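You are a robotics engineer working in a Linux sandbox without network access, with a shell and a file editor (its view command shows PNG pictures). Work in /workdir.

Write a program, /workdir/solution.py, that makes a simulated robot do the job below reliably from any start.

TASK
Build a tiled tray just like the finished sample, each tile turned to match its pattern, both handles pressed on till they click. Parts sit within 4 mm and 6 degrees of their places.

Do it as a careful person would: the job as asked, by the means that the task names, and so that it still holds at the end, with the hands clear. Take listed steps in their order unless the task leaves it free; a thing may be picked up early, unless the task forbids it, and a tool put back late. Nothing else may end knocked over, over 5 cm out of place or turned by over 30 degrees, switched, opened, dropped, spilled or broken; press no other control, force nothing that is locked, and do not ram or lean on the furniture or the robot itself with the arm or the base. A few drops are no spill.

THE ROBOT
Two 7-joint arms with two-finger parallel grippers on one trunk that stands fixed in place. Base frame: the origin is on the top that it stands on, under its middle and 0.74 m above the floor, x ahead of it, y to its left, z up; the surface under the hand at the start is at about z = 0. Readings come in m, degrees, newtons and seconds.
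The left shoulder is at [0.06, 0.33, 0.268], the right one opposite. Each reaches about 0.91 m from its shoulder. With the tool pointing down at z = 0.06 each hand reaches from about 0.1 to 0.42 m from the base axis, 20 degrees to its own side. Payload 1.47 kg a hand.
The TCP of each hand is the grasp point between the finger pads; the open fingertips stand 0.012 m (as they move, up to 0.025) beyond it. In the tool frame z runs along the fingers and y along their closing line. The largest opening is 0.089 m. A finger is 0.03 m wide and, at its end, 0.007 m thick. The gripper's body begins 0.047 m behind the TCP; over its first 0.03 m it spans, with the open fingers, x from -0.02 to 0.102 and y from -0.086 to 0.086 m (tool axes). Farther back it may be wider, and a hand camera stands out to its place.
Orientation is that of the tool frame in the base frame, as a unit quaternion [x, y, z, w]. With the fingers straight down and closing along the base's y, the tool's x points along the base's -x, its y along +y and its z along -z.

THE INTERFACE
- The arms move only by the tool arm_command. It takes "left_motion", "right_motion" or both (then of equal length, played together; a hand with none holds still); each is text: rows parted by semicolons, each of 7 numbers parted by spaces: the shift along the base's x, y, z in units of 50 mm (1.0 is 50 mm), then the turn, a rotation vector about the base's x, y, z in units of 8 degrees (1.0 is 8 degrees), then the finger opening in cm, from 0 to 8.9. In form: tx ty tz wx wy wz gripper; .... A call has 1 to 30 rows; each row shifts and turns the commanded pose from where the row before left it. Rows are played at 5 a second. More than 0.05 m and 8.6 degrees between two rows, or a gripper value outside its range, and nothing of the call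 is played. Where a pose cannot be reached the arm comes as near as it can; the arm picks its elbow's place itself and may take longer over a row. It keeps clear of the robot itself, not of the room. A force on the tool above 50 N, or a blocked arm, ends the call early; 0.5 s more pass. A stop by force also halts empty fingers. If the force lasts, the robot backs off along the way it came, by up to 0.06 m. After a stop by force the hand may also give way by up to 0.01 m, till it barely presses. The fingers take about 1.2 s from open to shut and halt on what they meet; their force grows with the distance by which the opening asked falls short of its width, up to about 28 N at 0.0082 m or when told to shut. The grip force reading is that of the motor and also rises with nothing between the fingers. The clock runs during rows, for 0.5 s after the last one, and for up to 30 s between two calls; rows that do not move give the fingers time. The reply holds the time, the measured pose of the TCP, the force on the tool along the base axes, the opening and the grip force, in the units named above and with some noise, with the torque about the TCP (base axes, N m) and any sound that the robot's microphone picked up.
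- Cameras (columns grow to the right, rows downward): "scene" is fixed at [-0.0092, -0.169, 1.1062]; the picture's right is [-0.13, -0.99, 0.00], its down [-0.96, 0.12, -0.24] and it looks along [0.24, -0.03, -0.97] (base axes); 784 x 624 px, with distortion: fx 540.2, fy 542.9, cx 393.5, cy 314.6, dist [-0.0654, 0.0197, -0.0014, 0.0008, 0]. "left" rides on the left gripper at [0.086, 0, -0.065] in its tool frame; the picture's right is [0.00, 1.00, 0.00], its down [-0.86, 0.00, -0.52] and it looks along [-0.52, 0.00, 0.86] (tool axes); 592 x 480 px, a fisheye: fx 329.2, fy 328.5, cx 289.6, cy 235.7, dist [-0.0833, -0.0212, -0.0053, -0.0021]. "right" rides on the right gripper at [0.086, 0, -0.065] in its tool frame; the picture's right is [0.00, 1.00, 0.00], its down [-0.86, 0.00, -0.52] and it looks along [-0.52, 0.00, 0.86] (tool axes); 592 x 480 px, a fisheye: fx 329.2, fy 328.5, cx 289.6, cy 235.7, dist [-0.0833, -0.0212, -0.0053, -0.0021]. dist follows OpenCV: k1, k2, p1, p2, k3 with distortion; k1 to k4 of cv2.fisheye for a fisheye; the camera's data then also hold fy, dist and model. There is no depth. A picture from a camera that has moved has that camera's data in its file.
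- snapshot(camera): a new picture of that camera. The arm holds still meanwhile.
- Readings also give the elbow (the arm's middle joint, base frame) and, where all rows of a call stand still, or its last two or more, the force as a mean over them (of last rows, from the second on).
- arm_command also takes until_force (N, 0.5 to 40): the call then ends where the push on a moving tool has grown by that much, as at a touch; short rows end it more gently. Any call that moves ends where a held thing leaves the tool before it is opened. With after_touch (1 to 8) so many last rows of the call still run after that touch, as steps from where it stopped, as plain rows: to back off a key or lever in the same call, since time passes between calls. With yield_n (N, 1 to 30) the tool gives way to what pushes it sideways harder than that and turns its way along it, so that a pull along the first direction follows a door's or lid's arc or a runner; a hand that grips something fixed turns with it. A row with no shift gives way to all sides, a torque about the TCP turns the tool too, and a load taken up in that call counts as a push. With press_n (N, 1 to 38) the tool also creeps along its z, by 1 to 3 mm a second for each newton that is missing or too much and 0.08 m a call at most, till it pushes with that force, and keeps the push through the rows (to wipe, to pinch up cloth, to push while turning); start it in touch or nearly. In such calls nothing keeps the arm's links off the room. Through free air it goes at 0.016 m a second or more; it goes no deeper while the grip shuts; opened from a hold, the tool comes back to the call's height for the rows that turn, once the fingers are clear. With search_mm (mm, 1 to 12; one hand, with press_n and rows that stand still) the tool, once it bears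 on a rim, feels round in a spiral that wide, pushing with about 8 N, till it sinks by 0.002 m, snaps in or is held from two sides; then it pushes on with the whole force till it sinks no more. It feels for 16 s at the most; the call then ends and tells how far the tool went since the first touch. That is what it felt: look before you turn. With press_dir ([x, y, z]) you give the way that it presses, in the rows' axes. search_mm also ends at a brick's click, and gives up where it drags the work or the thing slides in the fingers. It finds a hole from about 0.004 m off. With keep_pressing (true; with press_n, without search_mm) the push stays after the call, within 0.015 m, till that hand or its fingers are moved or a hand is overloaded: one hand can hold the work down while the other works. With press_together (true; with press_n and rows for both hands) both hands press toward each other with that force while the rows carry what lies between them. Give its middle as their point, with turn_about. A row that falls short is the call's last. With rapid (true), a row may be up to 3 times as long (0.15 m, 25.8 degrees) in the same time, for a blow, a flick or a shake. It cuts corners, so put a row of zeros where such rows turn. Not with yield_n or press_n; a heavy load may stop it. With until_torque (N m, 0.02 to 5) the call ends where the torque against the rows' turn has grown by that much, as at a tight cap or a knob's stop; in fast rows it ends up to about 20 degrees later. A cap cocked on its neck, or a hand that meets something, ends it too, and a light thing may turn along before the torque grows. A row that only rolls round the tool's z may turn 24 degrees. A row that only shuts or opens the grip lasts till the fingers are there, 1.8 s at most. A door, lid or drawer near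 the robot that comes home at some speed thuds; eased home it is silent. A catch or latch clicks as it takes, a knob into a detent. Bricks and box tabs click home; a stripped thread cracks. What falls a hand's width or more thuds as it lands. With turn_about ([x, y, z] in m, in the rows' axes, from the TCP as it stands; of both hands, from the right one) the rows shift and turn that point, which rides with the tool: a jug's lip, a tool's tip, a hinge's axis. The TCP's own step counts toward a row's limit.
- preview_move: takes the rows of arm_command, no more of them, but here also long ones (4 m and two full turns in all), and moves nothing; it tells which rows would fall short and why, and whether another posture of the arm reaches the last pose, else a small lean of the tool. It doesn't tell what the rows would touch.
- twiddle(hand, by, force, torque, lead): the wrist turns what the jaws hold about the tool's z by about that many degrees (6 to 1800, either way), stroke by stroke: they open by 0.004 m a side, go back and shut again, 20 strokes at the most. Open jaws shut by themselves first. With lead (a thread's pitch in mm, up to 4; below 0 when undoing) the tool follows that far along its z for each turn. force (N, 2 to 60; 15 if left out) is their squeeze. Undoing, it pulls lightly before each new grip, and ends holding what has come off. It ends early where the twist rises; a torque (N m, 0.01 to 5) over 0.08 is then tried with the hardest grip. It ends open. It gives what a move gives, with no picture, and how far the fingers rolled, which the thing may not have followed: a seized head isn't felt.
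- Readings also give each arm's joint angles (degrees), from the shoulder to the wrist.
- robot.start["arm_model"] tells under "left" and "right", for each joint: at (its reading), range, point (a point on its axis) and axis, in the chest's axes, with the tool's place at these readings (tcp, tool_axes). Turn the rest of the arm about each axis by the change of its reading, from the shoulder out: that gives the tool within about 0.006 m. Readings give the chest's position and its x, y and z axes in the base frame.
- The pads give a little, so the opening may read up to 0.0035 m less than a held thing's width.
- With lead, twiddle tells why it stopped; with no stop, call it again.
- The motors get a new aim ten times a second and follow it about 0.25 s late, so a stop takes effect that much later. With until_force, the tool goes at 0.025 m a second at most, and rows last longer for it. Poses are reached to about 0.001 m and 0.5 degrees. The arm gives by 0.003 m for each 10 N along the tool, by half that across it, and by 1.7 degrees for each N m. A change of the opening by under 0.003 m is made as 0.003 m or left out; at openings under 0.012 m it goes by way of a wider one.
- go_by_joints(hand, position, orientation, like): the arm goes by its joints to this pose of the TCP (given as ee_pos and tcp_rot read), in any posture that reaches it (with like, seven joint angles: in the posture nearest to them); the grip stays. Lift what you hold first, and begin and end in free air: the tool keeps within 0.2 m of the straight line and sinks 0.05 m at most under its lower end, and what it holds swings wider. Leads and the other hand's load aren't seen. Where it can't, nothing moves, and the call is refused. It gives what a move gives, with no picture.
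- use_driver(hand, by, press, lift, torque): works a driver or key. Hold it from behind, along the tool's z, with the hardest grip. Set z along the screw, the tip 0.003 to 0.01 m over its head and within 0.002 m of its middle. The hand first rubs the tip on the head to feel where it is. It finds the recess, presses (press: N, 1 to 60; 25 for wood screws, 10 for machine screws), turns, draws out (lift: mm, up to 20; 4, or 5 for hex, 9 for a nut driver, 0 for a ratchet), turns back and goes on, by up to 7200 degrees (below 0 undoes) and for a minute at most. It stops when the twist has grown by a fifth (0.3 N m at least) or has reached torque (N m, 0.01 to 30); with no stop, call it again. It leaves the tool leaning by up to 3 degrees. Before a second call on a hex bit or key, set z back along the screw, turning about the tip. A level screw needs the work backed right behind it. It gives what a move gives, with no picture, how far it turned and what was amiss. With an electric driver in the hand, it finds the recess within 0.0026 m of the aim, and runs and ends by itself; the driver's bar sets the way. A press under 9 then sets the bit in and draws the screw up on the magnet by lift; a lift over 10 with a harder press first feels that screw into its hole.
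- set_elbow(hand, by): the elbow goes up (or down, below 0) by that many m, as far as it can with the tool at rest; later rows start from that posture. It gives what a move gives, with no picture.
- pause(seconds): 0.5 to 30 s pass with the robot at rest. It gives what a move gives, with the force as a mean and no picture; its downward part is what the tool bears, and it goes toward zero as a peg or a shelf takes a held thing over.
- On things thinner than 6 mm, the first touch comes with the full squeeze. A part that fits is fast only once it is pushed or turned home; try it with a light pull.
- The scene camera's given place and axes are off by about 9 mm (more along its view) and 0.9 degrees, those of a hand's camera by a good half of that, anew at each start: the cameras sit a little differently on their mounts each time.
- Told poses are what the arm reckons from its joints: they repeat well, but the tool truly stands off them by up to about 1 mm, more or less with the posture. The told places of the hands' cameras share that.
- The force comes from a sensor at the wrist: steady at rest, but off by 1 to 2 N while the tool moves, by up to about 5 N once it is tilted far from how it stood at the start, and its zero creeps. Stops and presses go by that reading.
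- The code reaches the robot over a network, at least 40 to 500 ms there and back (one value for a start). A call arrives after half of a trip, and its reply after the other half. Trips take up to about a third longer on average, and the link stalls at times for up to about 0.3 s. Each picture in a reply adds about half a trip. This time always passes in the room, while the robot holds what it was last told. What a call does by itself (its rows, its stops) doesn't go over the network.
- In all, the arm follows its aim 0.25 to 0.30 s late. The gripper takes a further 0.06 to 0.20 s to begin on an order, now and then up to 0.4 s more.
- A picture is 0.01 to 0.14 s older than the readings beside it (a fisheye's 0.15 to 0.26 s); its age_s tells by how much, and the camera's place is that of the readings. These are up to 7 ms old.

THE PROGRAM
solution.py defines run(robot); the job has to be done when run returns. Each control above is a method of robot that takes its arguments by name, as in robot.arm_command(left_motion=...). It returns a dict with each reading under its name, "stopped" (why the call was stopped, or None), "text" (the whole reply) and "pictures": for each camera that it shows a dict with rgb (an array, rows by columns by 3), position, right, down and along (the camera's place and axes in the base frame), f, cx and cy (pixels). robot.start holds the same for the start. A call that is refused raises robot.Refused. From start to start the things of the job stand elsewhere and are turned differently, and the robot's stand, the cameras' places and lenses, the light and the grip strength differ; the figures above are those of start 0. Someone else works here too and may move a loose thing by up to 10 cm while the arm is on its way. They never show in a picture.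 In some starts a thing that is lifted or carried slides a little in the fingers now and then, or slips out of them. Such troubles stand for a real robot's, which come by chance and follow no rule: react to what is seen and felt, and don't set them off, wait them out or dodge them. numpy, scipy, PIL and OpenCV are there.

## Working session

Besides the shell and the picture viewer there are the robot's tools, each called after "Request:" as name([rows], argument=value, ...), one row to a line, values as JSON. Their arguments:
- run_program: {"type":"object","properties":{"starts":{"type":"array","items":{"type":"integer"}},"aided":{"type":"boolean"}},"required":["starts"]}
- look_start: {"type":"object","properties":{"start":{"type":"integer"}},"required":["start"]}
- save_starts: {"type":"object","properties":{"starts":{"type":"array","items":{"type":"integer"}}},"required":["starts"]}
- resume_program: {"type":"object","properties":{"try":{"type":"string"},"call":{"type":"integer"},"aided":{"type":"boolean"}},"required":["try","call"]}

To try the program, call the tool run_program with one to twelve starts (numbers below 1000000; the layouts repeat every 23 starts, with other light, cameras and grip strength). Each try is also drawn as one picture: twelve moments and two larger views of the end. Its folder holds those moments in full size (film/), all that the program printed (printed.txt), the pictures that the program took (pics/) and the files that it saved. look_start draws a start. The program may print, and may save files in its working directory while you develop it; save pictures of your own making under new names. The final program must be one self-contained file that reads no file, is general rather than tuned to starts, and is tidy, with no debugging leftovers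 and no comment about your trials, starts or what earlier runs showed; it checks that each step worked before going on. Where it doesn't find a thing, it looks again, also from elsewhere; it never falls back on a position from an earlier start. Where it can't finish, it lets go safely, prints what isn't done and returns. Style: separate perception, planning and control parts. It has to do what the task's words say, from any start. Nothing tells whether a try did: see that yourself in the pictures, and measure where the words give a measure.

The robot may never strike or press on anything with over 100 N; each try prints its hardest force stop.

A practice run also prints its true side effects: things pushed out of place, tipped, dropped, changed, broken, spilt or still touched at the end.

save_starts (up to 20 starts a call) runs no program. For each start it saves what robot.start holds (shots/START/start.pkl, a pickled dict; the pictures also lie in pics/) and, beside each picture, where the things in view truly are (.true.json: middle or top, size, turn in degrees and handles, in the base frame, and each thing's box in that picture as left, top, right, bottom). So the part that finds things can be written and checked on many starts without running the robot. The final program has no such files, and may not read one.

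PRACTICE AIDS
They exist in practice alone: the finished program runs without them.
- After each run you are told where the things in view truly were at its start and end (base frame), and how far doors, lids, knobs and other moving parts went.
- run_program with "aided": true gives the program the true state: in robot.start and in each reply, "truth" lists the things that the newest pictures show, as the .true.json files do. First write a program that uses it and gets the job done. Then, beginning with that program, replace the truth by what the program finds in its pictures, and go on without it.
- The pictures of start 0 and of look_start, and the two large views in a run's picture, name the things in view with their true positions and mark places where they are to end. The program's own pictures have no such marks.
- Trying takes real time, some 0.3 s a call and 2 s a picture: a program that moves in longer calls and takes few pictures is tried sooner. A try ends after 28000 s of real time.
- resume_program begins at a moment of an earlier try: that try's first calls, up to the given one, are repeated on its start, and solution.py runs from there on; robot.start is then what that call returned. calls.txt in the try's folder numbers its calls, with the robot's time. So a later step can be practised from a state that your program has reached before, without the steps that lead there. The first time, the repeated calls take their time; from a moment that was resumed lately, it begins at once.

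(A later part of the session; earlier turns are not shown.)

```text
truly, at the start (base frame, m): tray bottom middle [0.31, -0.342, 0.02], turned -92.0 degrees; corner tile middle [0.285, -0.052, 0.013], turned -87.0 degrees; border tile middle [0.195, -0.051, 0.013], turned -1.0 degrees; border tile middle [0.458, -0.052, 0.013], turned -174.0 degrees; corner tile middle [0.455, 0.035, 0.013], turned -2.0 degrees; border tile middle [0.366, 0.036, 0.013], turned -88.0 degrees; flower tile middle [0.285, -0.139, 0.013], turned 0.0 degrees; flower tile middle [0.37, -0.052, 0.013], turned 3.0 degrees; border tile middle [0.197, 0.034, 0.013], turned -99.0 degrees; corner tile middle [0.285, 0.035, 0.013], turned 1.0 degrees; border tile middle [0.207, -0.141, 0.013], turned 91.0 degrees; border tile middle [0.461, -0.138, 0.013], turned -171.0 degrees; corner tile middle [0.37, -0.139, 0.013], turned 3.0 degrees; long rail middle [0.397, -0.52, 0.01], turned 174.0 degrees; short rail middle [0.293, -0.585, 0.01], turned 2.0 degrees; long rail middle [0.125, -0.509, 0.01], turned -69.0 degrees
truly, at the end (base frame, m): tray bottom middle [0.31, -0.342, 0.02], turned -92.0 degrees; corner tile middle [0.285, -0.052, 0.013], turned -87.0 degrees; border tile middle [0.195, -0.051, 0.013], turned -1.0 degrees; border tile middle [0.458, -0.052, 0.013], turned -174.0 degrees; corner tile middle [0.455, 0.035, 0.013], turned -2.0 degrees; border tile middle [0.366, 0.036, 0.013], turned -88.0 degrees; flower tile middle [0.285, -0.139, 0.013], turned 0.0 degrees; flower tile middle [0.37, -0.052, 0.013], turned 3.0 degrees; border tile middle [0.197, 0.034, 0.013], turned -99.0 degrees; corner tile middle [0.285, 0.035, 0.013], turned 1.0 degrees; border tile middle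 [0.207, -0.141, 0.013], turned 91.0 degrees; border tile middle [0.461, -0.138, 0.013], turned -171.0 degrees; corner tile middle [0.37, -0.139, 0.013], turned 3.0 degrees; long rail middle [0.397, -0.52, 0.01], turned 174.0 degrees; short rail middle [0.293, -0.585, 0.01], turned 2.0 degrees; long rail middle [0.125, -0.509, 0.01], turned -69.0 degrees
fflike 0  
   #2 snap
rack [ 0.33   -0.0566  0.017 ]
   #3 t10 go_ l p[488.  179.6 301.3] q[   6   -5   14  110   -1   75 -121] F[-0.3, 0.4, 0.0] w88.8/0 offlike 7  
   #4 t12 go_ l p[161.8 612.7 299.4] q[-67 -36  -2 137  -1  79 -89] F[-0.2, 0.0, 0.2] w88.8/0 offlike 3  
   #5 t16 go_ r p[ 399.1 -287.2  221.7] q[-14 -25  25 140   0  65  10] F[-0.1, 0.2, -0.2] w88.8/0 offlike 1  
   #6 t18 go_ r p[339.6 -61.1  93.7] q[  6  -3  38 144   3  38 -19] F[-0.1, 0.4, 0.0] w88.8/0 offlike 3  
   #7 snap
   #8 t22 go_ r p[390.1 -47.6  94.1] q[  21    6   19  135   -3   40 -107] F[-0.1, 0.2, 0.4] w88.8/0 offlike 7  
   #9 snap
   #10 t29 go_ r p[357.4   8.8  93.9] q[ 48   8   0 132   0  40 138] F[-0.2, 0.2, -0.3] w88.8/0 offlike 5  
   #11 snap
   #12 t32 go_ r p[309.5  -0.8  81.8] q[ 53   4   6 140 -25  39 108] F[-0.6, -0.6, 0.1] w88.8/0 offlike 5  
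   #13 snap
   #14 t36 go_ r p[332.2 -73.5 131.5] q[ 47 -18  -5 158   7  26 -24] F[-0.2, 0.1, -0.5] w88.8/0 offlike 0  
   #15 snap
   #16 t40 go_ r p[359.2 -28.8 198. ] q[  67   -7  -21  130   -3   57 -103] F[-0.6, 0.6, -0.3] w88.8/0 offlike 3  
   #17 snap
right (np.float64(0.21424069347006244), 49, array([ 0.0013,  0.0006,  0.0023, -0.0035, -0.0069,  0.009 ,  0.0003]))
   #18 t51 go_ r p[ 234.7 -327.   274.6] q[   6  -51   -9  147    0   96 -148] F[-0.6, 0.6, -1.1] w88.8/0 offlike 2  
   #19 snap
   #20 t54 go_ r p[ 391.8 -291.5  275.8] q[   5  -28    1  135    1   73 -144] F[-0.4, -0.1, -0.7] w88.8/0 offlike 0  
   #21 snap
   #22 t58 go_ r p[ 450.5 -523.7  275.1] q[  -5   -8  -20  118   -3   70 -114] F[-0.9, 0.5, -0.4] w88.8/0 offlike 0  
   #23 snap
   #24 t61 go_ r p[ 435.6 -748.2  275.4] q[ -48   17    0   88    0   75 -108] F[-0.4, -0.2, -0.3] w88.8/0 offlike 1  
   #25 snap
   #26 t64 go_ r p[ 129.4 -810.   274.5] q[ -69   12  -19   93   12   88 -150] F[-0.2, 0.1, -0.3] w88.8/0 offlike 1  
   #27 snap
   #28 t67 go_ r p[ 199.4 -597.7  274.8] q[ -56  -23   -9  130    3   86 -155] F[-0.3, 0.1, -0.4] w88.8/0 offlike 4  
   #29 snap
   #30 t70 arm r p[ 200.4 -597.1  274.6] q[ -56  -23   -9  130    3   86 -155] F[-0.4, 0.0, -0.4] w61.9/0   
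   #31 snap
   #32 t73 arm r p[ 200.3 -597.1  274.6] q[ -56  -23   -9  130    3   86 -155] F[-0.3, 0.1, -0.3] w30.0/0   
   #33 snap
   #34 t75 arm r p[ 200.3 -597.1  274.6] q[ -56  -23   -9  130    3   86 -155] F[-0.2, -0.1, -0.4] w16.0/0   
   #35 snap
   #36 t77 arm r p[ 200.3 -597.1  274.5] q[ -56  -23   -9  130    3   86 -155] F[-0.2, 0.1, -0.5] w0.0/23   
   #37 snap
cpu 15

start 13: the program ran to its end; ended at 62 s after 35 calls; force stops 0; side effects: none; picture: runs/005_start13/film.png
truly, at the start (base frame, m): tray bottom middle [0.297, -0.243, 0.02], turned 157.0 degrees; corner tile middle [0.285, 0.048, 0.013], turned -87.0 degrees; border tile middle [0.203, 0.052, 0.013], turned -9.0 degrees; border tile middle [0.455, 0.048, 0.013], turned -180.0 degrees; corner tile middle [0.455, 0.135, 0.013], turned -2.0 degrees; border tile middle [0.366, 0.132, 0.013], turned -91.0 degrees; flower tile middle [0.285, -0.039, 0.013], turned 0.0 degrees; flower tile middle [0.369, 0.044, 0.013], turned 5.0 degrees; border tile middle [0.201, 0.139, 0.013], turned -97.0 degrees; corner tile middle [0.285, 0.135, 0.013], turned 1.0 degrees; border tile middle [0.199, -0.038, 0.013], turned 91.0 degrees; border tile middle [0.455, -0.039, 0.013], turned -177.0 degrees; corner tile middle [0.37, -0.039, 0.013], turned 3.0 degrees; long rail middle [0.172, -0.436, 0.01], turned -166.0 degrees; short rail middle [0.3, -0.509, 0.01], turned 175.0 degrees; long rail middle [0.296, -0.67, 0.01], turned -179.0 degrees
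truly, at the end (base frame, m): tray bottom middle [0.297, -0.243, 0.02], turned 157.0 degrees; corner tile middle [0.285, 0.048, 0.013], turned -87.0 degrees; border tile middle [0.203, 0.052, 0.013], turned -9.0 degrees; border tile middle [0.455, 0.048, 0.013], turned -180.0 degrees; corner tile middle [0.455, 0.135, 0.013], turned -2.0 degrees; border tile middle [0.366, 0.132, 0.013], turned -91.0 degrees; flower tile middle [0.285, -0.039, 0.013], turned 0.0 degrees; flower tile middle [0.369, 0.044, 0.013], turned 5.0 degrees; border tile middle [0.201, 0.139, 0.013], turned -97.0 degrees; corner tile middle [0.285, 0.135, 0.013], turned 1.0 degrees; border tile middle [0.199, -0.038, 0.013], turned 91.0 degrees; border tile middle [0.455, -0.039, 0.013], turned -177.0 degrees; corner tile middle [0.37, -0.039, 0.013], turned 3.0 degrees; long rail middle [0.172, -0.436, 0.01], turned -166.0 degrees; short rail middle [0.3, -0.509, 0.01], turned 175.0 degrees; long rail middle [0.296, -0.67, 0.01], turned -179.0 degrees
   #1 t4 go_ l p[311.1  46.7 254.4] q[  47  -18    2  131    0   67 -132] F[0.4, -0.2, -0.3] w88.7/0 offlike 0  
   #2 snap
rack [0.33   0.0474 0.017 ]
   #3 t11 go_ l p[162.4 612.3 300.4] q[-67 -35  -2 136  -2  79 -88] F[0.3, -0.1, -0.6] w88.7/0 offlike 3  
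   #4 t14 go_ r p[354.5  17.   94.4] q[  58    9   -9  130    2   41 -102] F[0.1, 0.0, 0.0] w88.7/0 offlike 2  
   #5 snap
   #6 t17 go_ r p[303.1   3.2  94.4] q[ 63   2  -9 140   0  39  -6] F[0.0, 0.0, 0.0] w88.7/0 offlike 11  
   #7 snap
   #8 t21 go_ r p[289.5  54.6  93.6] q[ 58   8   1 132   0  40  89] F[-0.2, -0.1, 0.2] w88.7/0 offlike 5  
   #9 snap
   #10 t23 go_ r p[321.8  73.6  93.9] q[ 67  13 -10 124   4  43 145] F[-0.4, -0.1, -0.2] w88.7/0 offlike 2  
   #11 snap
   #12 t30 go_ r p[367.1  10.  131.6] q[  42    8    0  124   17   54 -119] F[0.0, 0.0, 0.0] w88.7/0 offlike 7  
   #13 snap
   #14 t33 go_ r p[321.5  34.7 197.9] q[ 50  -2   5 124   0  58  -6] F[0.2, 0.0, 0.2] w88.7/0 offlike 8  
   #15 snap
right (np.float64(0.1977544010031828), 52, array([-0.0001,  0.003 ,  0.0066, -0.0127, -0.0034, -0.0022, -0.0008]))
   #16 t43 go_ r p[ 227.2 -187.2  275.3] q[ 42 -54  -1 150  -1  84  11] F[0.0, -0.2, 0.2] w88.7/0 offlike 1  
   #17 snap
   #18 t45 go_ r p[ 384.8 -222.9  274.1] q[ 22 -39  -5 147   0  57 -12] F[-0.3, -0.1, 0.2] w88.7/0 offlike 0  
   #19 snap
   #20 t47 go_ r p[ 415.3 -432.5  274. ] q[-15 -32   0 143  -4  55  18] F[-0.2, 0.2, 0.1] w88.7/0 offlike 0  
   #21 snap
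   #22 t49 go_ r p[ 399.5 -638.7  274.7] q[-37 -14  -3 128  -8  52  24] F[0.0, 0.1, -0.4] w88.7/0 offlike 1  
   #23 snap
   #24 t52 go_ r p[ 167.3 -700.5  275.4] q[-65 -18  -8 127  -2  71 -12] F[-0.1, 0.0, 0.0] w88.7/0 offlike 1  
   #25 snap
   #26 t54 go_ r p[ 228.8 -468.4  274.9] q[-43 -54   3 150   2  84 -12] F[0.1, -0.1, 0.4] w88.7/0 offlike 0  
   #27 snap
   #28 t56 arm r p[ 227.7 -468.1  275.8] q[-43 -54   2 150   2  84 -12] F[-0.1, 0.0, 0.2] w62.1/0   
   #29 snap
   #30 t58 arm r p[ 227.7 -468.1  275.7] q[-43 -54   2 150   2  84 -12] F[-0.2, -0.1, 0.3] w29.9/0   
   #31 snap
   #32 t60 arm r p[ 227.7 -468.1  275.7] q[-43 -54   2 150   2  84 -12] F[-0.2, 0.0, 0.2] w16.0/0   
   #33 snap
   #34 t61 arm r p[ 227.7 -468.1  275.6] q[-43 -54   2 150   2  84 -12] F[-0.1, 0.0, 0.1] w0.0/23   
   #35 snap
cpu 14
```

```bash
cd /workdir && for s in 7 8; do echo == $s; awk '/^left/,/go_ r/' runs/005_start$s/printed.txt | cut -c1-200; done; grep -h "REFUSED\|^none" runs/005_*/printed.txt | sort | uniq -c; grep -ho "offlike [0-9]*" runs/005_*/printed.txt | awk '{print $2}' | sort -n | tail -5
```

```text
== 7
left (np.float64(0.2485071243534164), 45, array([ 0.0049,  0.0063,  0.0065, -0.0122, -0.0019, -0.0041,  0.    ]))
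   #14 t40 arm l p[369.1 348.5 197.8] q[ -8 -30   4 150   3  60 -36] F[0.0, 0.0, 0.1] w61.9/0   
none
   #15 t41 arm l p[369.1 348.5 197.8] q[ -8 -30   4 150   3  60 -36] F[0.1, -0.1, -0.1] w61.9/0   
cost 3.2921956036207454 [  44.1002  -31.7553  -33.7409  167.7532  154.3239  -42.4286 -150.    ] [[  46.9827  -21.3328  -38.729   169.5503  153.0691  -30.1673 -150.1097]]
   #16 t45 go_ l p[185.2 344.2  87.6] q[  47  -33  -36  168  153  -43 -148] F[0.3, -0.1, -0.2] w61.9/0 offlike 3  
   #17 snap
   #18 t47 arm l p[186.  344.4  85.3] q[  47  -33  -36  168  152  -43 -148] F[0.2, 0.0, 0.0] w61.9/0 {'until_force': 5}  
err (np.float64(0.03786754666166734), np.float64(0.005303857478992198))
   #19 t48 arm l p[186.7 345.   88. ] q[  47  -32  -36  168  153  -43 -147] F[0.1, 0.0, 0.1] w61.9/0   
   #20 t50 arm l p[186.6 344.9  87.9] q[  47  -32  -36  168  153  -43 -147] F[0.0, 0.0, 0.0] w61.9/0   
cost 2.30274693256836 [  83.2473  -30.3815  -37.8412  166.0916  152.4619  -42.1509 -114.    ] [[  86.971   -20.0297  -43.9261  167.7244  151.6727  -30.0503 -114.7121]]
   #21 t52 go_ l p[180.8 264.1  87.1] q[  84  -31  -38  166  152  -42 -113] F[-0.2, 0.3, -0.2] w61.9/0 offlike 1  
   #22 snap
   #23 t55 arm l p[180.8 264.4  47. ] q[  88  -20  -46  168  151  -30 -114] F[0.0, -0.2, 0.1] w61.9/0 {'until_force': 5}  
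err (np.float64(0.00018454192242631115), np.float64(0.007234120208152149))
   #24 t56 arm l p[180.8 264.5  86.5] q[  84  -31  -38  166  152  -42 -112] F[0.0, -0.3, -0.2] w61.9/0   
   #25 t57 arm l p[180.6 264.6  86.3] q[  84  -31  -38  166  152  -42 -113] F[-0.1, -0.1, -0.1] w61.9/0   
cost 2.9445131225490084 [ 83.2473 -30.3815 -37.8412 166.0916 152.4619 -42.1509 -24.    ] [[ 86.971  -20.0297 -43.9261 167.7244 151.6727 -30.0503 -24.7121]]
   #26 go_by_joints REFUSED it found no way there; nothing moved
the left arm cannot go there: it found no way there; nothing moved
   #27 t62 go_ l p[388.3 230.5 234.4] q[  18  -25   -1  140    0   65 -107] F[0.0, 0.1, -0.1] w61.9/0 offlike 1  
   #28 t65 go_ l p[161.9 612.2 300.1] q[-67 -35  -3 136  -2  79 -89] F[0.0, 0.1, 0.1] w61.9/0 offlike 3  
   #29 t68 go_ r p[ 402.9 -325.4  233.7] q[ -2 -25   3 140   0  65 -75] F[-0.1, 0.3, 0.0] w88.7/0 offlike 1  
== 8
left (np.float64(0.3603217707712903), 46, array([-0.0019,  0.0033,  0.0026,  0.001 , -0.01  , -0.0031,  0.    ]))
   #17 t40 arm l p[367.5 239.5 197.9] q[ 19 -28  -3 148  -2  59 -42] F[-0.2, -0.1, 0.0] w61.9/0   
cost 3.480527999426148 [  49.8247  -33.6371  -37.42    167.7705  150.9628  -43.9059 -144.    ] [[  53.0884  -23.2224  -42.9589  169.6686  149.0838  -31.534  -143.5527]]
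   #18 t44 go_ l p[188.6 344.5  88.1] q[  52  -35  -38  168  150  -45 -141] F[-0.5, -0.1, -0.2] w61.9/0 offlike 3  
   #19 snap
   #20 t47 arm l p[188.8 344.7  48.8] q[  66  -31  -51  172  138  -37 -128] F[-0.2, 0.1, 0.0] w61.9/0 {'until_force': 5}  
err (np.float64(0.0005927756720641669), np.float64(0.0038428500384386517))
   #21 t48 arm l p[189.4 344.7  88.4] q[  62  -42  -45  170  142  -49 -131] F[-0.5, 0.2, 0.0] w61.9/0   
   #22 t49 arm l p[189.4 344.8  88.3] q[  62  -42  -45  170  142  -49 -131] F[-0.3, 0.1, -0.2] w61.9/0   
none
   #23 t50 arm l p[189.3 344.8  88.3] q[  62  -42  -45  170  142  -49 -131] F[-0.4, 0.0, -0.2] w61.9/0   
cost 2.353962684976356 [ 88.0469 -25.448  -40.1293 162.1669 154.8282 -40.626  -12.    ] [[ 92.7927 -15.5066 -47.6767 163.4733 156.128  -29.2393 -15.1105]]
   #24 t53 go_ l p[189.  242.9  88.1] q[ 87 -25 -39 162 156 -40 -13] F[-0.1, 0.3, -0.1] w61.9/0 offlike 1  
   #25 snap
   #26 t55 arm l p[188.8 243.4  49. ] q[ 91 -15 -46 163 157 -29 -16] F[-0.2, 0.2, 0.0] w61.9/0 {'until_force': 5}  
err (np.float64(0.0005458398273123112), np.float64(0.005053665591520712))
   #27 t56 arm l p[189.  243.   88.9] q[ 86 -25 -39 162 156 -40 -13] F[-0.1, 0.1, -0.3] w61.9/0   
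   #28 t57 arm l p[189.  243.   88.7] q[ 87 -25 -39 162 156 -40 -13] F[-0.1, 0.1, 0.0] w61.9/0   
cost 2.153322017147654 [ 94.1831 -28.2741 -44.0172 162.8315 150.6535 -42.1922 -96.    ] [[ 99.5027 -18.2716 -52.0984 164.256  150.8194 -30.4922 -97.8539]]
   #29 t60 go_ l p[189.  243.2  88.6] q[ 95 -29 -45 163 150 -42 -96] F[0.0, 0.1, 0.0] w61.9/0 offlike 1  
   #30 snap
   #31 t62 arm l p[189.1 243.1  48.8] q[100 -18 -52 164 150 -31 -97] F[-0.1, 0.0, 0.0] w61.9/0 {'until_force': 5}  
err (np.float64(0.0002924600683762683), np.float64(0.0085277810584054))
   #32 t63 arm l p[189.  243.8  88.7] q[ 95 -29 -45 163 150 -42 -95] F[0.0, 0.0, -0.2] w61.9/0   
   #33 t67 go_ l p[382.1 212.7 233.9] q[ 21 -25  -1 140   0  65 -94] F[-0.1, 0.2, 0.0] w61.9/0 offlike 1  
   #34 t70 go_ l p[162.2 611.8 300.2] q[-67 -35  -2 136  -1  79 -89] F[-0.1, 0.2, -0.4] w61.9/0 offlike 3  
   #35 t72 go_ r p[ 393.4 -408.6  234. ] q[-14 -25   1 140   1  65 -66] F[0.3, -0.6, -0.2] w88.9/0 offlike 1  
      1    #17 go_by_joints REFUSED it found no way there; nothing moved
      2    #22 go_by_joints REFUSED it found no way there; nothing moved
      1    #26 go_by_joints REFUSED it found no way there; nothing moved
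      2 none
9
10
10
11
13
```

```bash
cd /workdir && ls && wc -l src/* && cat src/a_base.py src/b_parts.py
```

```text
__pycache__
build.sh
cal4.pkl
cam0.py
dev.py
k0.py
k1.py
k2.py
lay.py
ld.py
mock.py
mont.py
montage.py
pics
pp.pkl
proto.py
runs
shots
solution.py
src
start0
t1.py
t10.py
t11.py
t12.py
t2.py
t3.py
t4.py
t5.py
t6.py
t7.py
t8.py
view
x1.py
xlib.py
  199 src/a_base.py
  123 src/b_parts.py
  210 src/c_see.py
  274 src/d_arm.py
   92 src/f_hand.py
   90 src/g_cell.py
  988 total
"""Builds the tiled tray: long rails, twelve tiles, short rails, two handles.

The file has five parts: geometry, what is known of the parts, perception, planning and control.
Lengths are in metres and angles in radians unless a name says otherwise. Poses are 4 x 4 matrices.
"""
import functools
import itertools

import cv2
import numpy as np
from scipy.optimize import least_squares
from scipy.sparse.csgraph import dijkstra
from scipy.spatial.transform import Rotation

# ======================================================================================
# Geometry
# ======================================================================================

MM = 0.001
DEG = np.pi / 180
X, Y, Z = np.eye(3)


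def pose(position=(0, 0, 0), rotvec=(0, 0, 0)):
    matrix = np.eye(4)
    matrix[:3, :3] = cv2.Rodrigues(np.array(rotvec, float))[0]
    matrix[:3, 3] = position
    return matrix


def shift(x=0.0, y=0.0, z=0.0):
    return pose((x, y, z))


def turn(axis, angle):
    return pose(rotvec=axis * angle)


def flat_pose(x, y, z, yaw):
    return pose((x, y, z), (0, 0, yaw))


def inverse(matrix):
    result = np.eye(4)
    result[:3, :3] = matrix[:3, :3].T
    result[:3, 3] = -matrix[:3, :3].T @ matrix[:3, 3]
    return result


def apply(matrix, points):
    return np.asarray(points, float) @ matrix[:3, :3].T + matrix[:3, 3]


def rotvec_of(matrix):
    return Rotation.from_matrix(matrix[:3, :3]).as_rotvec()


def yaw_of(matrix):
    return np.arctan2(matrix[1, 0], matrix[0, 0])


def tilt_of(matrix):
    return np.arccos(np.clip(matrix[2, 2], -1, 1))


def wrap(angle, period=2 * np.pi):
    return (angle + period / 2) % period - period / 2


def norm(vectors):
    return np.linalg.norm(vectors, axis=-1)


def unit(vectors):
    return vectors / np.maximum(norm(vectors), 1e-12)[..., None]


def gap_between(a, b):
    """Distance and angle from pose a to pose b."""
    return norm(a[:3, 3] - b[:3, 3]), norm(rotvec_of(inverse(a) @ b))


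def blend(a, b, share):
    """The pose that lies that share of the straight way from a to b."""
    result = pose(rotvec=share * rotvec_of(b @ inverse(a))) @ a
    result[:3, 3] = a[:3, 3] + share * (b[:3, 3] - a[:3, 3])
    return result


def tool_pose(position, yaw, pitch=0.0):
    """Tool pointing down with its camera facing along yaw; pitch turns the camera's gaze downward."""
    return pose(position, (0, 0, yaw)) @ turn(Y, pitch + np.pi)


def grid(xs, ys, z=0.0):
    return np.stack(np.broadcast_arrays(np.asarray(xs)[:, None], np.asarray(ys)[None, :], z), -1)


def rotations(axis, angles):
    cross = np.cross(np.eye(3), axis)
    angles = np.asarray(angles)[..., None, None]
    return np.eye(3) + np.sin(angles) * cross + (1 - np.cos(angles)) * cross @ cross


def rotate(matrices, vectors):
    return (matrices @ np.asarray(vectors)[..., None])[..., 0]


def unrotate(matrices, vectors):
    return rotate(np.swapaxes(matrices, -1, -2), vectors)


def dot(a, b):
    return np.sum(a * b, -1)


def angle_about(axis, a, b):
    """The turn about an axis that takes a toward b."""
    return np.arctan2(dot(axis, np.cross(a, b)), dot(a, b) - dot(a, axis) * dot(b, axis))


def angles_giving(axis, a, b, product):
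    """Both turns of a about an axis after which its dot product with b is as asked (nan if none)."""
    along = dot(a, axis) * dot(b, axis)
    with np.errstate(invalid="ignore", divide="ignore"):
        spread = np.arccos((product - along) / (norm(np.cross(axis, a)) * norm(np.cross(axis, b))))
    return angle_about(axis, a, b) + spread, angle_about(axis, a, b) - spread


def beads(radius, *corners, step=0.04):
    """Spheres (x, y, z, radius) strung along a polyline."""
    corners = np.array(corners, float)
    lines = [np.linspace(a, b, int(norm(b - a) / step) + 1, endpoint=False) for a, b in zip(corners, corners[1:])]
    centres = np.vstack(lines + [corners[-1:]])
    return np.c_[centres, np.full(len(centres), radius)]


def moved_spheres(matrix, spheres):
    return np.c_[apply(matrix, spheres[:, :3]), spheres[:, 3]]


class Solid:
    """A convex prism: a counter-clockwise outline in the xy plane of a frame, drawn out along its z."""

    def __init__(self, frame, outline, length):
        outline = np.array(outline, float)
        count = len(outline)
        low, high = (apply(frame, np.c_[outline, np.full(count, z)]) for z in (-length / 2, length / 2))
        this, after = np.arange(count), np.roll(np.arange(count), -1)
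        self.frame, self.half = frame, np.append(abs(outline).max(0), length / 2)
        self.corners = np.vstack([low, high])
        self.normals = np.vstack([unit(np.cross(low[after] - low, frame[:3, 2])), -frame[:3, 2], frame[:3, 2]])
        self.offsets = dot(self.normals, np.vstack([low, low[:1], high[:1]]))
        self.edges = np.stack([np.vstack([low[after], low, high]), np.vstack([high[after], low[after], high[after]])], 1)
        self.faces = np.c_[np.tile(this, 3), np.r_[after, np.full(count, count), np.full(count, count + 1)]]

    def outline(self, eye):
        """The edges that bound the solid as seen from an eye, and the outward normals of their planes of sight."""
        facing = self.normals @ eye > self.offsets
        edges = self.edges[facing[self.faces[:, 0]] != facing[self.faces[:, 1]]]
        outward = unit(np.cross(edges[:, 0] - eye, edges[:, 1] - eye))
        return edges, outward * np.sign(outward @ (eye - self.frame[:3, 3]))[:, None]

    def overlaps(self, eye, points):
        """Whether the lines of sight through points meet the solid."""
        return ((points - eye) @ self.outline(eye)[1].T < 0).all(-1)

    def hides(self, eye, points):
        facing = self.normals @ eye > self.offsets
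        behind = (points @ self.normals[facing].T < self.offsets[facing] - 0.3 * MM).all(-1)
        return behind & self.overlaps(eye, points) & facing.any()


def block(xs, ys, zs):
    """A box from its extents in mm."""
    centre, size = np.mean([xs, ys, zs], 1) * MM, np.ptp([xs, ys, zs], axis=1) * MM
    return Solid(shift(*centre), np.array([(1, 1), (-1, 1), (-1, -1), (1, -1)]) * size[:2] / 2, size[2])


def circle(x, y, radius, count=16):
    angles = np.arange(count) * 2 * np.pi / count
    return np.c_[x + radius * np.cos(angles), y + radius * np.sin(angles)]


def rod(a, b, diameter):
    """A round bar between two points with the same y, in mm."""
    a, b = np.array(a) * MM, np.array(b) * MM
    frame = pose((a + b) / 2, Y * np.arctan2(b[0] - a[0], b[2] - a[2]))
    return Solid(frame, circle(0, 0, 1.01 * diameter * MM / 2), norm(b - a))


def box_gaps(points, frames, halves):
    """Signed distances from points [..., 3] to boxes: [..., boxes]."""
    axes = frames[:, :3, :3]
    local = (points @ axes.transpose(1, 0, 2).reshape(3, -1)).reshape(*points.shape[:-1], -1, 3)
    beyond = abs(local - unrotate(axes, frames[:, :3, 3])) - halves
    return norm(np.maximum(beyond, 0)) + np.minimum(beyond.max(-1), 0)


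# ======================================================================================
# The parts, the finished tray, the gripper and the bench
# ======================================================================================

BLUE, GOLD, WHITE, RED = (.04, .12, .62), (.92, .66, .14), (.92, .92, .88), (.78, .16, .08)
GREEN, ORANGE, YELLOW = (.13, .42, .17), (.88, .45, .08), (.95, .80, .22)


def petal(x, y, degrees, start, end, half_width):
    outline = [(start + (end - start) * s, half_width * w)
               for s, w in ((0, 0), (.53, 1), (.84, .85), (1, 0), (.84, -.85), (.53, -1))]
    return np.array(outline) @ rotations(Z, degrees * DEG)[:2, :2].T + (x, y)


def stripe(x0, x1, y0=-30, y1=30):
    return np.array([(x0, y0), (x1, y0), (x1, y1), (x0, y1)], float)


def corner_pattern():
    shapes = [(BLUE, stripe(-30, 30)), (GOLD, stripe(13.4, 16.5, -30, 16.5)), (GOLD, stripe(-30, 16.5, 13.4, 16.5))]
    for degrees in (192.75, 225, 257.25):
        shapes += [(WHITE, petal(13, 13, degrees, 5.4, 39, 5.8)), (GOLD, petal(13, 13, degrees, 14.9, 30.8, 2.5))]
    return shapes + [(RED, circle(12.5, 12.5, 6, 48))]


def border_pattern():
    shapes = [(WHITE, stripe(-30, 30)), (GOLD, stripe(13.3, 30)), (BLUE, stripe(16.55, 30)),
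              (GREEN, stripe(-11, 9.9, -.42, .42))]
    shapes += [(GREEN, petal(9.9, 0, 180 + degrees, 3.4, 24.75, 3.75)) for degrees in (-66, -33, 33, 66)]
    shapes += [(RED, circle(-14.05 + y, -x, 2.87, 48)) for x, y in circle(0, 0, 4.48, 5)]
    return shapes + [(GOLD, circle(-14.05, 0, 2.47, 48))]


def flower_pattern():
    shapes = [(WHITE, stripe(-30, 30)), (YELLOW, circle(25.2, 0, 49, 96)), (ORANGE, petal(25.2, 0, 180, 8.4, 44.2, 5.3))]
    for degrees, length, half_width in ((25, 38, 4.7), (50, 28.9, 3.8), (75, 25.9, 3.6)):
        shapes += [(ORANGE, petal(25.2, 0, 180 + side * degrees, 8.4, length, half_width)) for side in (1, -1)]
    return shapes + [(colour, circle(25.2, 0, radius, 48)) for colour, radius in ((BLUE, 13), (WHITE, 7.8), (RED, 4.1))]


def painted(shapes):
    """A tile's face at two pixels a millimetre, indexed [x, y]."""
    face = np.zeros((500, 500, 3), np.float32)
    for colour, outline in shapes:
        cv2.fillPoly(face, [np.round(((outline[:, ::-1] + 25) * 10 - 0.5) * 16).astype(np.int32)], colour, shift=4)
    return cv2.resize(face, (100, 100), interpolation=cv2.INTER_AREA)


class Kind:
    """The shape and look of a sort of part, in its own frame: x along it, z up as it sits in the tray."""

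    def __init__(self, name, colour, solids, holes=(), face=None):
        self.name, self.colour, self.solids, self.holes, self.face = name, colour, solids, holes, face
        self.corners = np.vstack([solid.corners for solid in solids])
        self.length, self.width, self.height = np.ptp(self.corners, axis=0)


class Part:
    def __init__(self, kind, placement):
        self.kind, self.pose = kind, placement

    def corners(self):
        return apply(self.pose, self.kind.corners)

    def resting(self, height=0.0):
        """The same part with its lowest point at a height."""
        return Part(self.kind, shift(z=height - self.corners()[:, 2].min()) @ self.pose)


def rail_kind(name, length, tongue):
    end, hole = length / 2, length / 2 - 8
    solids = [block((-end, end), (-8, 8), tongue), block((17 - end, end - 17), (-8, 8), (-10, 10))]
    return Kind(name, "dark wood", solids, [rod((x, 0, tongue[0]), (x, 0, tongue[1]), 6.8) for x in (hole, -hole)])


def handle_kind():
    solids = [rod((-51, 0, 0), (51, 0, 0), 10)]
    for side in (1, -1):
        bends = [(side * x, 0, z) for x, z in ((49, 0.2), (80, -9.5), (84.5, -16), (84.5, -24))]
        solids += [rod(a, b, 10) for a, b in zip(bends, bends[1:])]
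        solids.append(rod((side * 84.5, 0, -24), (side * 84.5, 0, -38), 14))
    return Kind("handle", "black", solids)


TILE_BLOCK = block((-25, 25), (-25, 25), (-9, 0))
CORNER, BORDER, FLOWER = TILES = [Kind(name, "glaze", [TILE_BLOCK], face=painted(shapes)) for name, shapes in (
    ("corner tile", corner_pattern()), ("border tile", border_pattern()), ("flower tile", flower_pattern()))]
LONG_RAIL, SHORT_RAIL = RAILS = rail_kind("long rail", 235, (-10, 0)), rail_kind("short rail", 185, (0, 10))
HANDLE = handle_kind()
PIN_PLACES = [(x, y) for x in (109.5, -109.5) for y in (84.5, -84.5)]
PIN_TOP = 31 * MM
BOARD = Kind("tray bottom", "light wood", [block((-117.5, 117.5), (-92.5, 92.5), (-8, 0))]
             + [rod((x, y, 0), (x, y, PIN_TOP / MM), 5) for x, y in PIN_PLACES])
TILE_ON_RACK = 17 * MM


def fingertip(opening):
    """How far the fingertips stand beyond the TCP: the fingers swing on links."""
    return np.sqrt(0.055 ** 2 - (opening / 2 - 0.009) ** 2) - 0.0293


def gripper_kind(opening):
    """The gripper in the tool frame, a little enlarged: what it hides from its camera."""
    tip, half = fingertip(opening) / MM, opening / 2 / MM
    solids = [block((-30, 44), (-46, 46), (-150, -46))]
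    for side in (1, -1):
        solids += [block((-17, 17), side * np.array([half - 1.5, half + out]), (tip - back, tip - front))
                   for out, front, back in ((10, -2, 20), (14, 12, 45), (26, 34, 60), (44, 48, 90))]
    return Kind("gripper", "black", solids)


def bench_fixtures(rack_y):
    """Walls and fixed things of the bench, which are laid out about the tile rack."""
    y = rack_y / MM
    return [block((765, 1000), (y - 1200, y + 1500), (0, 1500)),    # back wall
            block((-600, 1000), (y - 1200, y - 890), (0, 1500)),    # side wall
            block((515, 750), (y - 440, y - 150), (0, 130)),        # the sample's stand
            block((550, 750), (y - 430, y - 160), (0, 255)),        # the sample
            block((160, 480), (y + 180, y + 500), (0, 55)),         # a board with food
            block((100, 750), (y + 500, y + 1500), (0, 170)),       # a pot and more beside it
            block((560, 750), (y + 380, y + 1500), (0, 300))]       # a sign
```

```bash
cd /workdir && cat src/c_see.py
```

```text
# ======================================================================================
# Perception: pictures, tiles and the cameras' mounts
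# ======================================================================================

NOMINAL_MOUNT = shift(.08625, 0, -.0647) @ turn(Y, -31.13 * DEG) @ turn(Z, 90 * DEG)
TILE_GRID = grid(np.arange(100) - 49.5, np.arange(100) - 49.5) * 0.5 * MM


class Camera:
    """What is learnt of a hand's camera: how it sits on the tool, and the colour in which it shows the bench."""

    def __init__(self):
        self.mount = NOMINAL_MOUNT
        self.white = np.ones(3, np.float32)
        self.calibrated = False


class View:
    """A picture of a hand's fisheye camera, with the pose of the tool when it was taken."""

    def __init__(self, picture, camera, position, opening):
        self.picture, self.camera, self.focal = picture, camera, picture["f"]
        self.rgb = picture["rgb"].astype(np.float32) / 255
        axes = Rotation.from_matrix(np.array([picture["right"], picture["down"], picture["along"]]).T).as_matrix()
        self.tool = shift(*position)
        self.tool[:3, :3] = axes @ NOMINAL_MOUNT[:3, :3].T
        self.gripper = Part(gripper_kind(opening), self.tool)

    @property
    def eye(self):
        return (self.tool @ self.camera.mount)[:3, 3]

    def project(self, points, mount=None):
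        local = apply(inverse(self.tool @ (self.camera.mount if mount is None else mount)), points)
        radius = norm(local[..., :2]) + 1e-12
        angle = np.minimum(np.arctan2(radius, local[..., 2]), 1.2)
        scale = angle * np.polyval([*self.picture["dist"][::-1], 1], angle ** 2) / radius
        lens = self.picture
        return local[..., :2] * scale[..., None] * (lens["f"], lens["fy"]) + (lens["cx"], lens["cy"])

    def colours(self, points):
        """Colours at a 2-D array of points, relative to the bench's colour."""
        pixels = self.project(points).astype(np.float32)
        return cv2.remap(self.rgb, pixels, None, cv2.INTER_LINEAR, borderMode=cv2.BORDER_REPLICATE) / self.camera.white

    def sees(self, points, others=()):
        """Whether points lie in the picture, hidden neither by the gripper nor by other parts."""
        pixels = self.project(points)
        height, width = self.rgb.shape[:2]
        seen = ((pixels > 4) & (pixels < (width - 5, height - 5))).all(-1)
        seen &= norm(pixels - (self.picture["cx"], self.picture["cy"])) < 0.87 * self.focal
        for part in (self.gripper, *others):
            if seen.any():
                seen[seen] = ~hidden_by(part, self.eye, points[seen])
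        return seen


def hidden_by(part, eye, points):
    eye, points = apply(inverse(part.pose), eye), apply(inverse(part.pose), points)
    low, high = np.minimum(points.min(0), eye), np.maximum(points.max(0), eye)
    hidden = np.zeros(len(points), bool)
    for solid in part.kind.solids:
        if (solid.corners.min(0) < high).all() and (solid.corners.max(0) > low).all():
            hidden |= solid.hides(eye, points)
    return hidden


class Doubt:
    """How far a pose may be off: standard deviations along and about the axes of a frame."""

    def __init__(self, shifts_mm, turns_degrees, frame=None):
        self.spread = np.r_[np.array(shifts_mm) * MM, np.array(turns_degrees) * DEG]
        self.frame = frame

    def frame_for(self, part):
        return shift(*part.pose[:3, 3]) if self.frame is None else self.frame

    def motions(self, frame, points):
        """How points move for each of the six unknowns, taken in standard deviations: [n, 6, 3]."""
        axes = frame[:3, :3].T
        turns = np.cross(axes, (points - frame[:3, 3])[:, None])
        return np.concatenate([np.broadcast_to(axes, turns.shape), turns], 1) * self.spread[:, None]

    def change(self, frame, unknowns):
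        step = unknowns * self.spread
        return frame @ pose(step[:3], step[3:]) @ inverse(frame)


def flat_doubt(shift_mm, turn_degrees):
    """For a thing that lies level at a known height."""
    return Doubt((shift_mm, shift_mm, 0.4), (0.1, 0.1, turn_degrees))


def fit_tile(view, tile, doubt, others=()):
    """Moves a tile till its pattern matches the picture. Gives the tile and how well it matches."""
    frame, start, placement, unknowns = doubt.frame_for(tile), tile.pose, tile.pose, np.zeros(6)
    for blur in (6, 4, 2.5, 1.5, 1.2, 1.2):
        points = apply(placement, TILE_GRID)
        seen = np.kron(view.sees(points[2::4, 2::4], others), np.ones((4, 4), np.uint8))
        seen = cv2.erode(seen, np.ones((5, 5)), borderValue=0, iterations=2)[::2, ::2] > 0
        if seen.mean() < 0.35 or (view.eye - placement[:3, 3]) @ placement[:3, 2] < 0:
            return tile, 0.0
        pixel = norm(view.eye - placement[:3, 3]) / view.focal / (0.5 * MM)
        face = cv2.GaussianBlur(tile.kind.face, (0, 0), np.hypot(0.9 * pixel, blur), borderType=cv2.BORDER_REPLICATE)
        shown = cv2.GaussianBlur(view.colours(points), (0, 0), blur, borderType=cv2.BORDER_REPLICATE)[::2, ::2][seen]
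        points = points[::2, ::2][seen]
        terms = np.c_[face[::2, ::2][seen], np.ones(len(points)), TILE_GRID[::2, ::2][seen][:, :2] * 40]
        solve = np.linalg.pinv(terms)
        tint = solve @ shown
        rest = shown - terms @ tint
        slopes = np.stack([g[::2, ::2][seen] @ tint[:3] for g in np.gradient(face, 0.5 * MM, axis=(0, 1))], 1)
        motions, sight = doubt.motions(frame, points) @ placement[:3, :3], (points - view.eye) @ placement[:3, :3]
        slides = motions[..., :2] - motions[..., 2:] * (sight[:, :2] / sight[:, 2:])[:, None]
        effects = -(slides @ slopes).reshape(len(points), -1)
        effects = (effects - terms @ (solve @ effects)).reshape(-1, 6, 3).transpose(1, 0, 2).reshape(6, -1)
        noise = 40 * rest.var() + 1e-6
        unknowns += np.linalg.solve(effects @ effects.T / noise + np.eye(6), effects @ rest.ravel() / noise - unknowns)
        placement = doubt.change(frame, unknowns) @ start
    return Part(tile.kind, placement), likeness(shown, terms[:, :3], terms[:, 3:])


def likeness(shown, expected, shading):
    """The lower of the correlations in brightness and in hue, once smooth shading is taken out of both."""
    mix = np.array([[.33, .33, .33], [.7, -.7, 0], [.4, .4, -.8]]).T
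    shown, expected = ((c - shading @ np.linalg.lstsq(shading, c, rcond=None)[0]) @ mix for c in (shown, expected))
    return min(np.sum(a * b) / np.sqrt((np.sum(a * a) + 1e-4 * len(a)) * np.sum(b * b))
               for a, b in ((shown[:, :1], expected[:, :1]), (shown[:, 1:], expected[:, 1:])))


def tile_guesses(view, centre, reach, kinds):
    """Tiles whose pattern roughly shows within reach of a point, at that point's height; the likeliest first."""
    step = 2.5 * MM
    count = int((reach + 0.03) / step)
    fine = (np.arange(-2 * count, 2 * count) + 0.5) * step / 2
    faces = [(kind, quarter, np.ascontiguousarray(np.rot90(cv2.resize(kind.face[5:-5, 5:-5], (18, 18),
              interpolation=cv2.INTER_AREA), quarter))) for kind in kinds for quarter in range(4)]
    guesses = []
    for yaw in np.arange(0, 90, 11.25) * DEG:
        frame = flat_pose(*centre, yaw)
        plane = view.colours(apply(frame, grid(fine, fine)))
        plane = cv2.resize(plane, None, fx=0.5, fy=0.5, interpolation=cv2.INTER_AREA)
        scores = np.array([cv2.matchTemplate(plane, face, cv2.TM_CCOEFF_NORMED) for _, _, face in faces])
        best = scores.max(0)
        for i, j in np.argwhere((best > 0.45) & (best == cv2.dilate(best, np.ones((9, 9))))):
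            kind, quarter, _ = faces[scores[:, i, j].argmax()]
            place = frame @ flat_pose((i + 9 - count) * step, (j + 9 - count) * step, 0, quarter * np.pi / 2)
            if norm(place[:3, 3] - centre) < reach:
                guesses.append((best[i, j], Part(kind, place)))
    return apart([tile for _, tile in sorted(guesses, key=lambda guess: -guess[0])], 0.015)


def apart(parts, distance):
    """The parts that keep a distance from all kept before them."""
    kept = []
    for part in parts:
        if all(norm(part.pose[:2, 3] - other.pose[:2, 3]) > distance for other in kept):
            kept.append(part)
    return kept


GOOD_TILE_MATCH = 0.78


def find_tiles(view, centre, reach, kinds=TILES, doubt=flat_doubt(5, 10), others=()):
    fits = [fit_tile(view, guess, doubt, others) for guess in tile_guesses(view, centre, reach, kinds)]
    return apart([tile for tile, match in sorted(fits, key=lambda fit: -fit[1]) if match > GOOD_TILE_MATCH], 0.04)


def calibrate(camera, views, centre):
    """Finds the mount for which the tiles about a point of the rack lie in the same places in all views."""
    sightings = []
    for view in views:
        sightings += [(view, tile) for tile in find_tiles(view, centre, 0.17)]
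    for _ in range(2):
        tiles = apart([tile for _, tile in sightings], 0.04)
        places = np.array([tile.pose[:3, 3] for tile in tiles])
        owners = [norm(places - tile.pose[:3, 3]).argmin() for _, tile in sightings]
        pixels = [view.project(tile.pose[:3, 3]) for view, tile in sightings]

        def mount_of(unknowns):
            return NOMINAL_MOUNT @ pose(unknowns[:3], unknowns[3:6])

        def misses(unknowns):
            mount = mount_of(unknowns)
            points = np.c_[unknowns[7:].reshape(-1, 2), np.full(len(tiles), TILE_ON_RACK + unknowns[6])]
            seen = {view: view.project(points, mount) for view in views}
            errors = [seen[view][owner] - pixel for (view, _), owner, pixel in zip(sightings, owners, pixels)]
            return np.r_[np.ravel(errors), unknowns[:7] / np.array([.02, .02, .02, .04, .04, .04, .001])]

        found = least_squares(misses, np.r_[np.zeros(7), places[:, :2].ravel()], x_scale=MM, loss="soft_l1", f_scale=0.4)
        camera.mount = mount_of(found.x)
        errors = norm(found.fun[:-7].reshape(-1, 2))
        places[:, :2], places[:, 2] = found.x[7:].reshape(-1, 2), TILE_ON_RACK
        fits = [(view, *fit_tile(view, Part(tile.kind, flat_pose(*places[owner], yaw_of(tile.pose))), flat_doubt(2, 3)))
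                for (view, tile), owner, error in zip(sightings, owners, errors) if error < 3]
        sightings = [(view, tile) for view, tile, match in fits if match > GOOD_TILE_MATCH]
    camera.calibrated = len({view for view, _ in sightings}) >= 4 and len(sightings) >= 12 and np.median(errors) < 0.8
    return np.median(errors), len(sightings), found.x[:7]


def bench_colour(views):
    """The commonest bright colour of the bench's top."""
    samples = []
    for view in views:
        points = grid(np.arange(0.1, 0.72, 0.01), view.eye[1] + np.arange(-0.3, 0.3, 0.01))
        samples.append((view.colours(points) * view.camera.white)[view.sees(points)])
    samples = np.vstack(samples)
    return np.median(samples[samples.sum(1) > np.quantile(samples.sum(1), 0.45)], axis=0)
```

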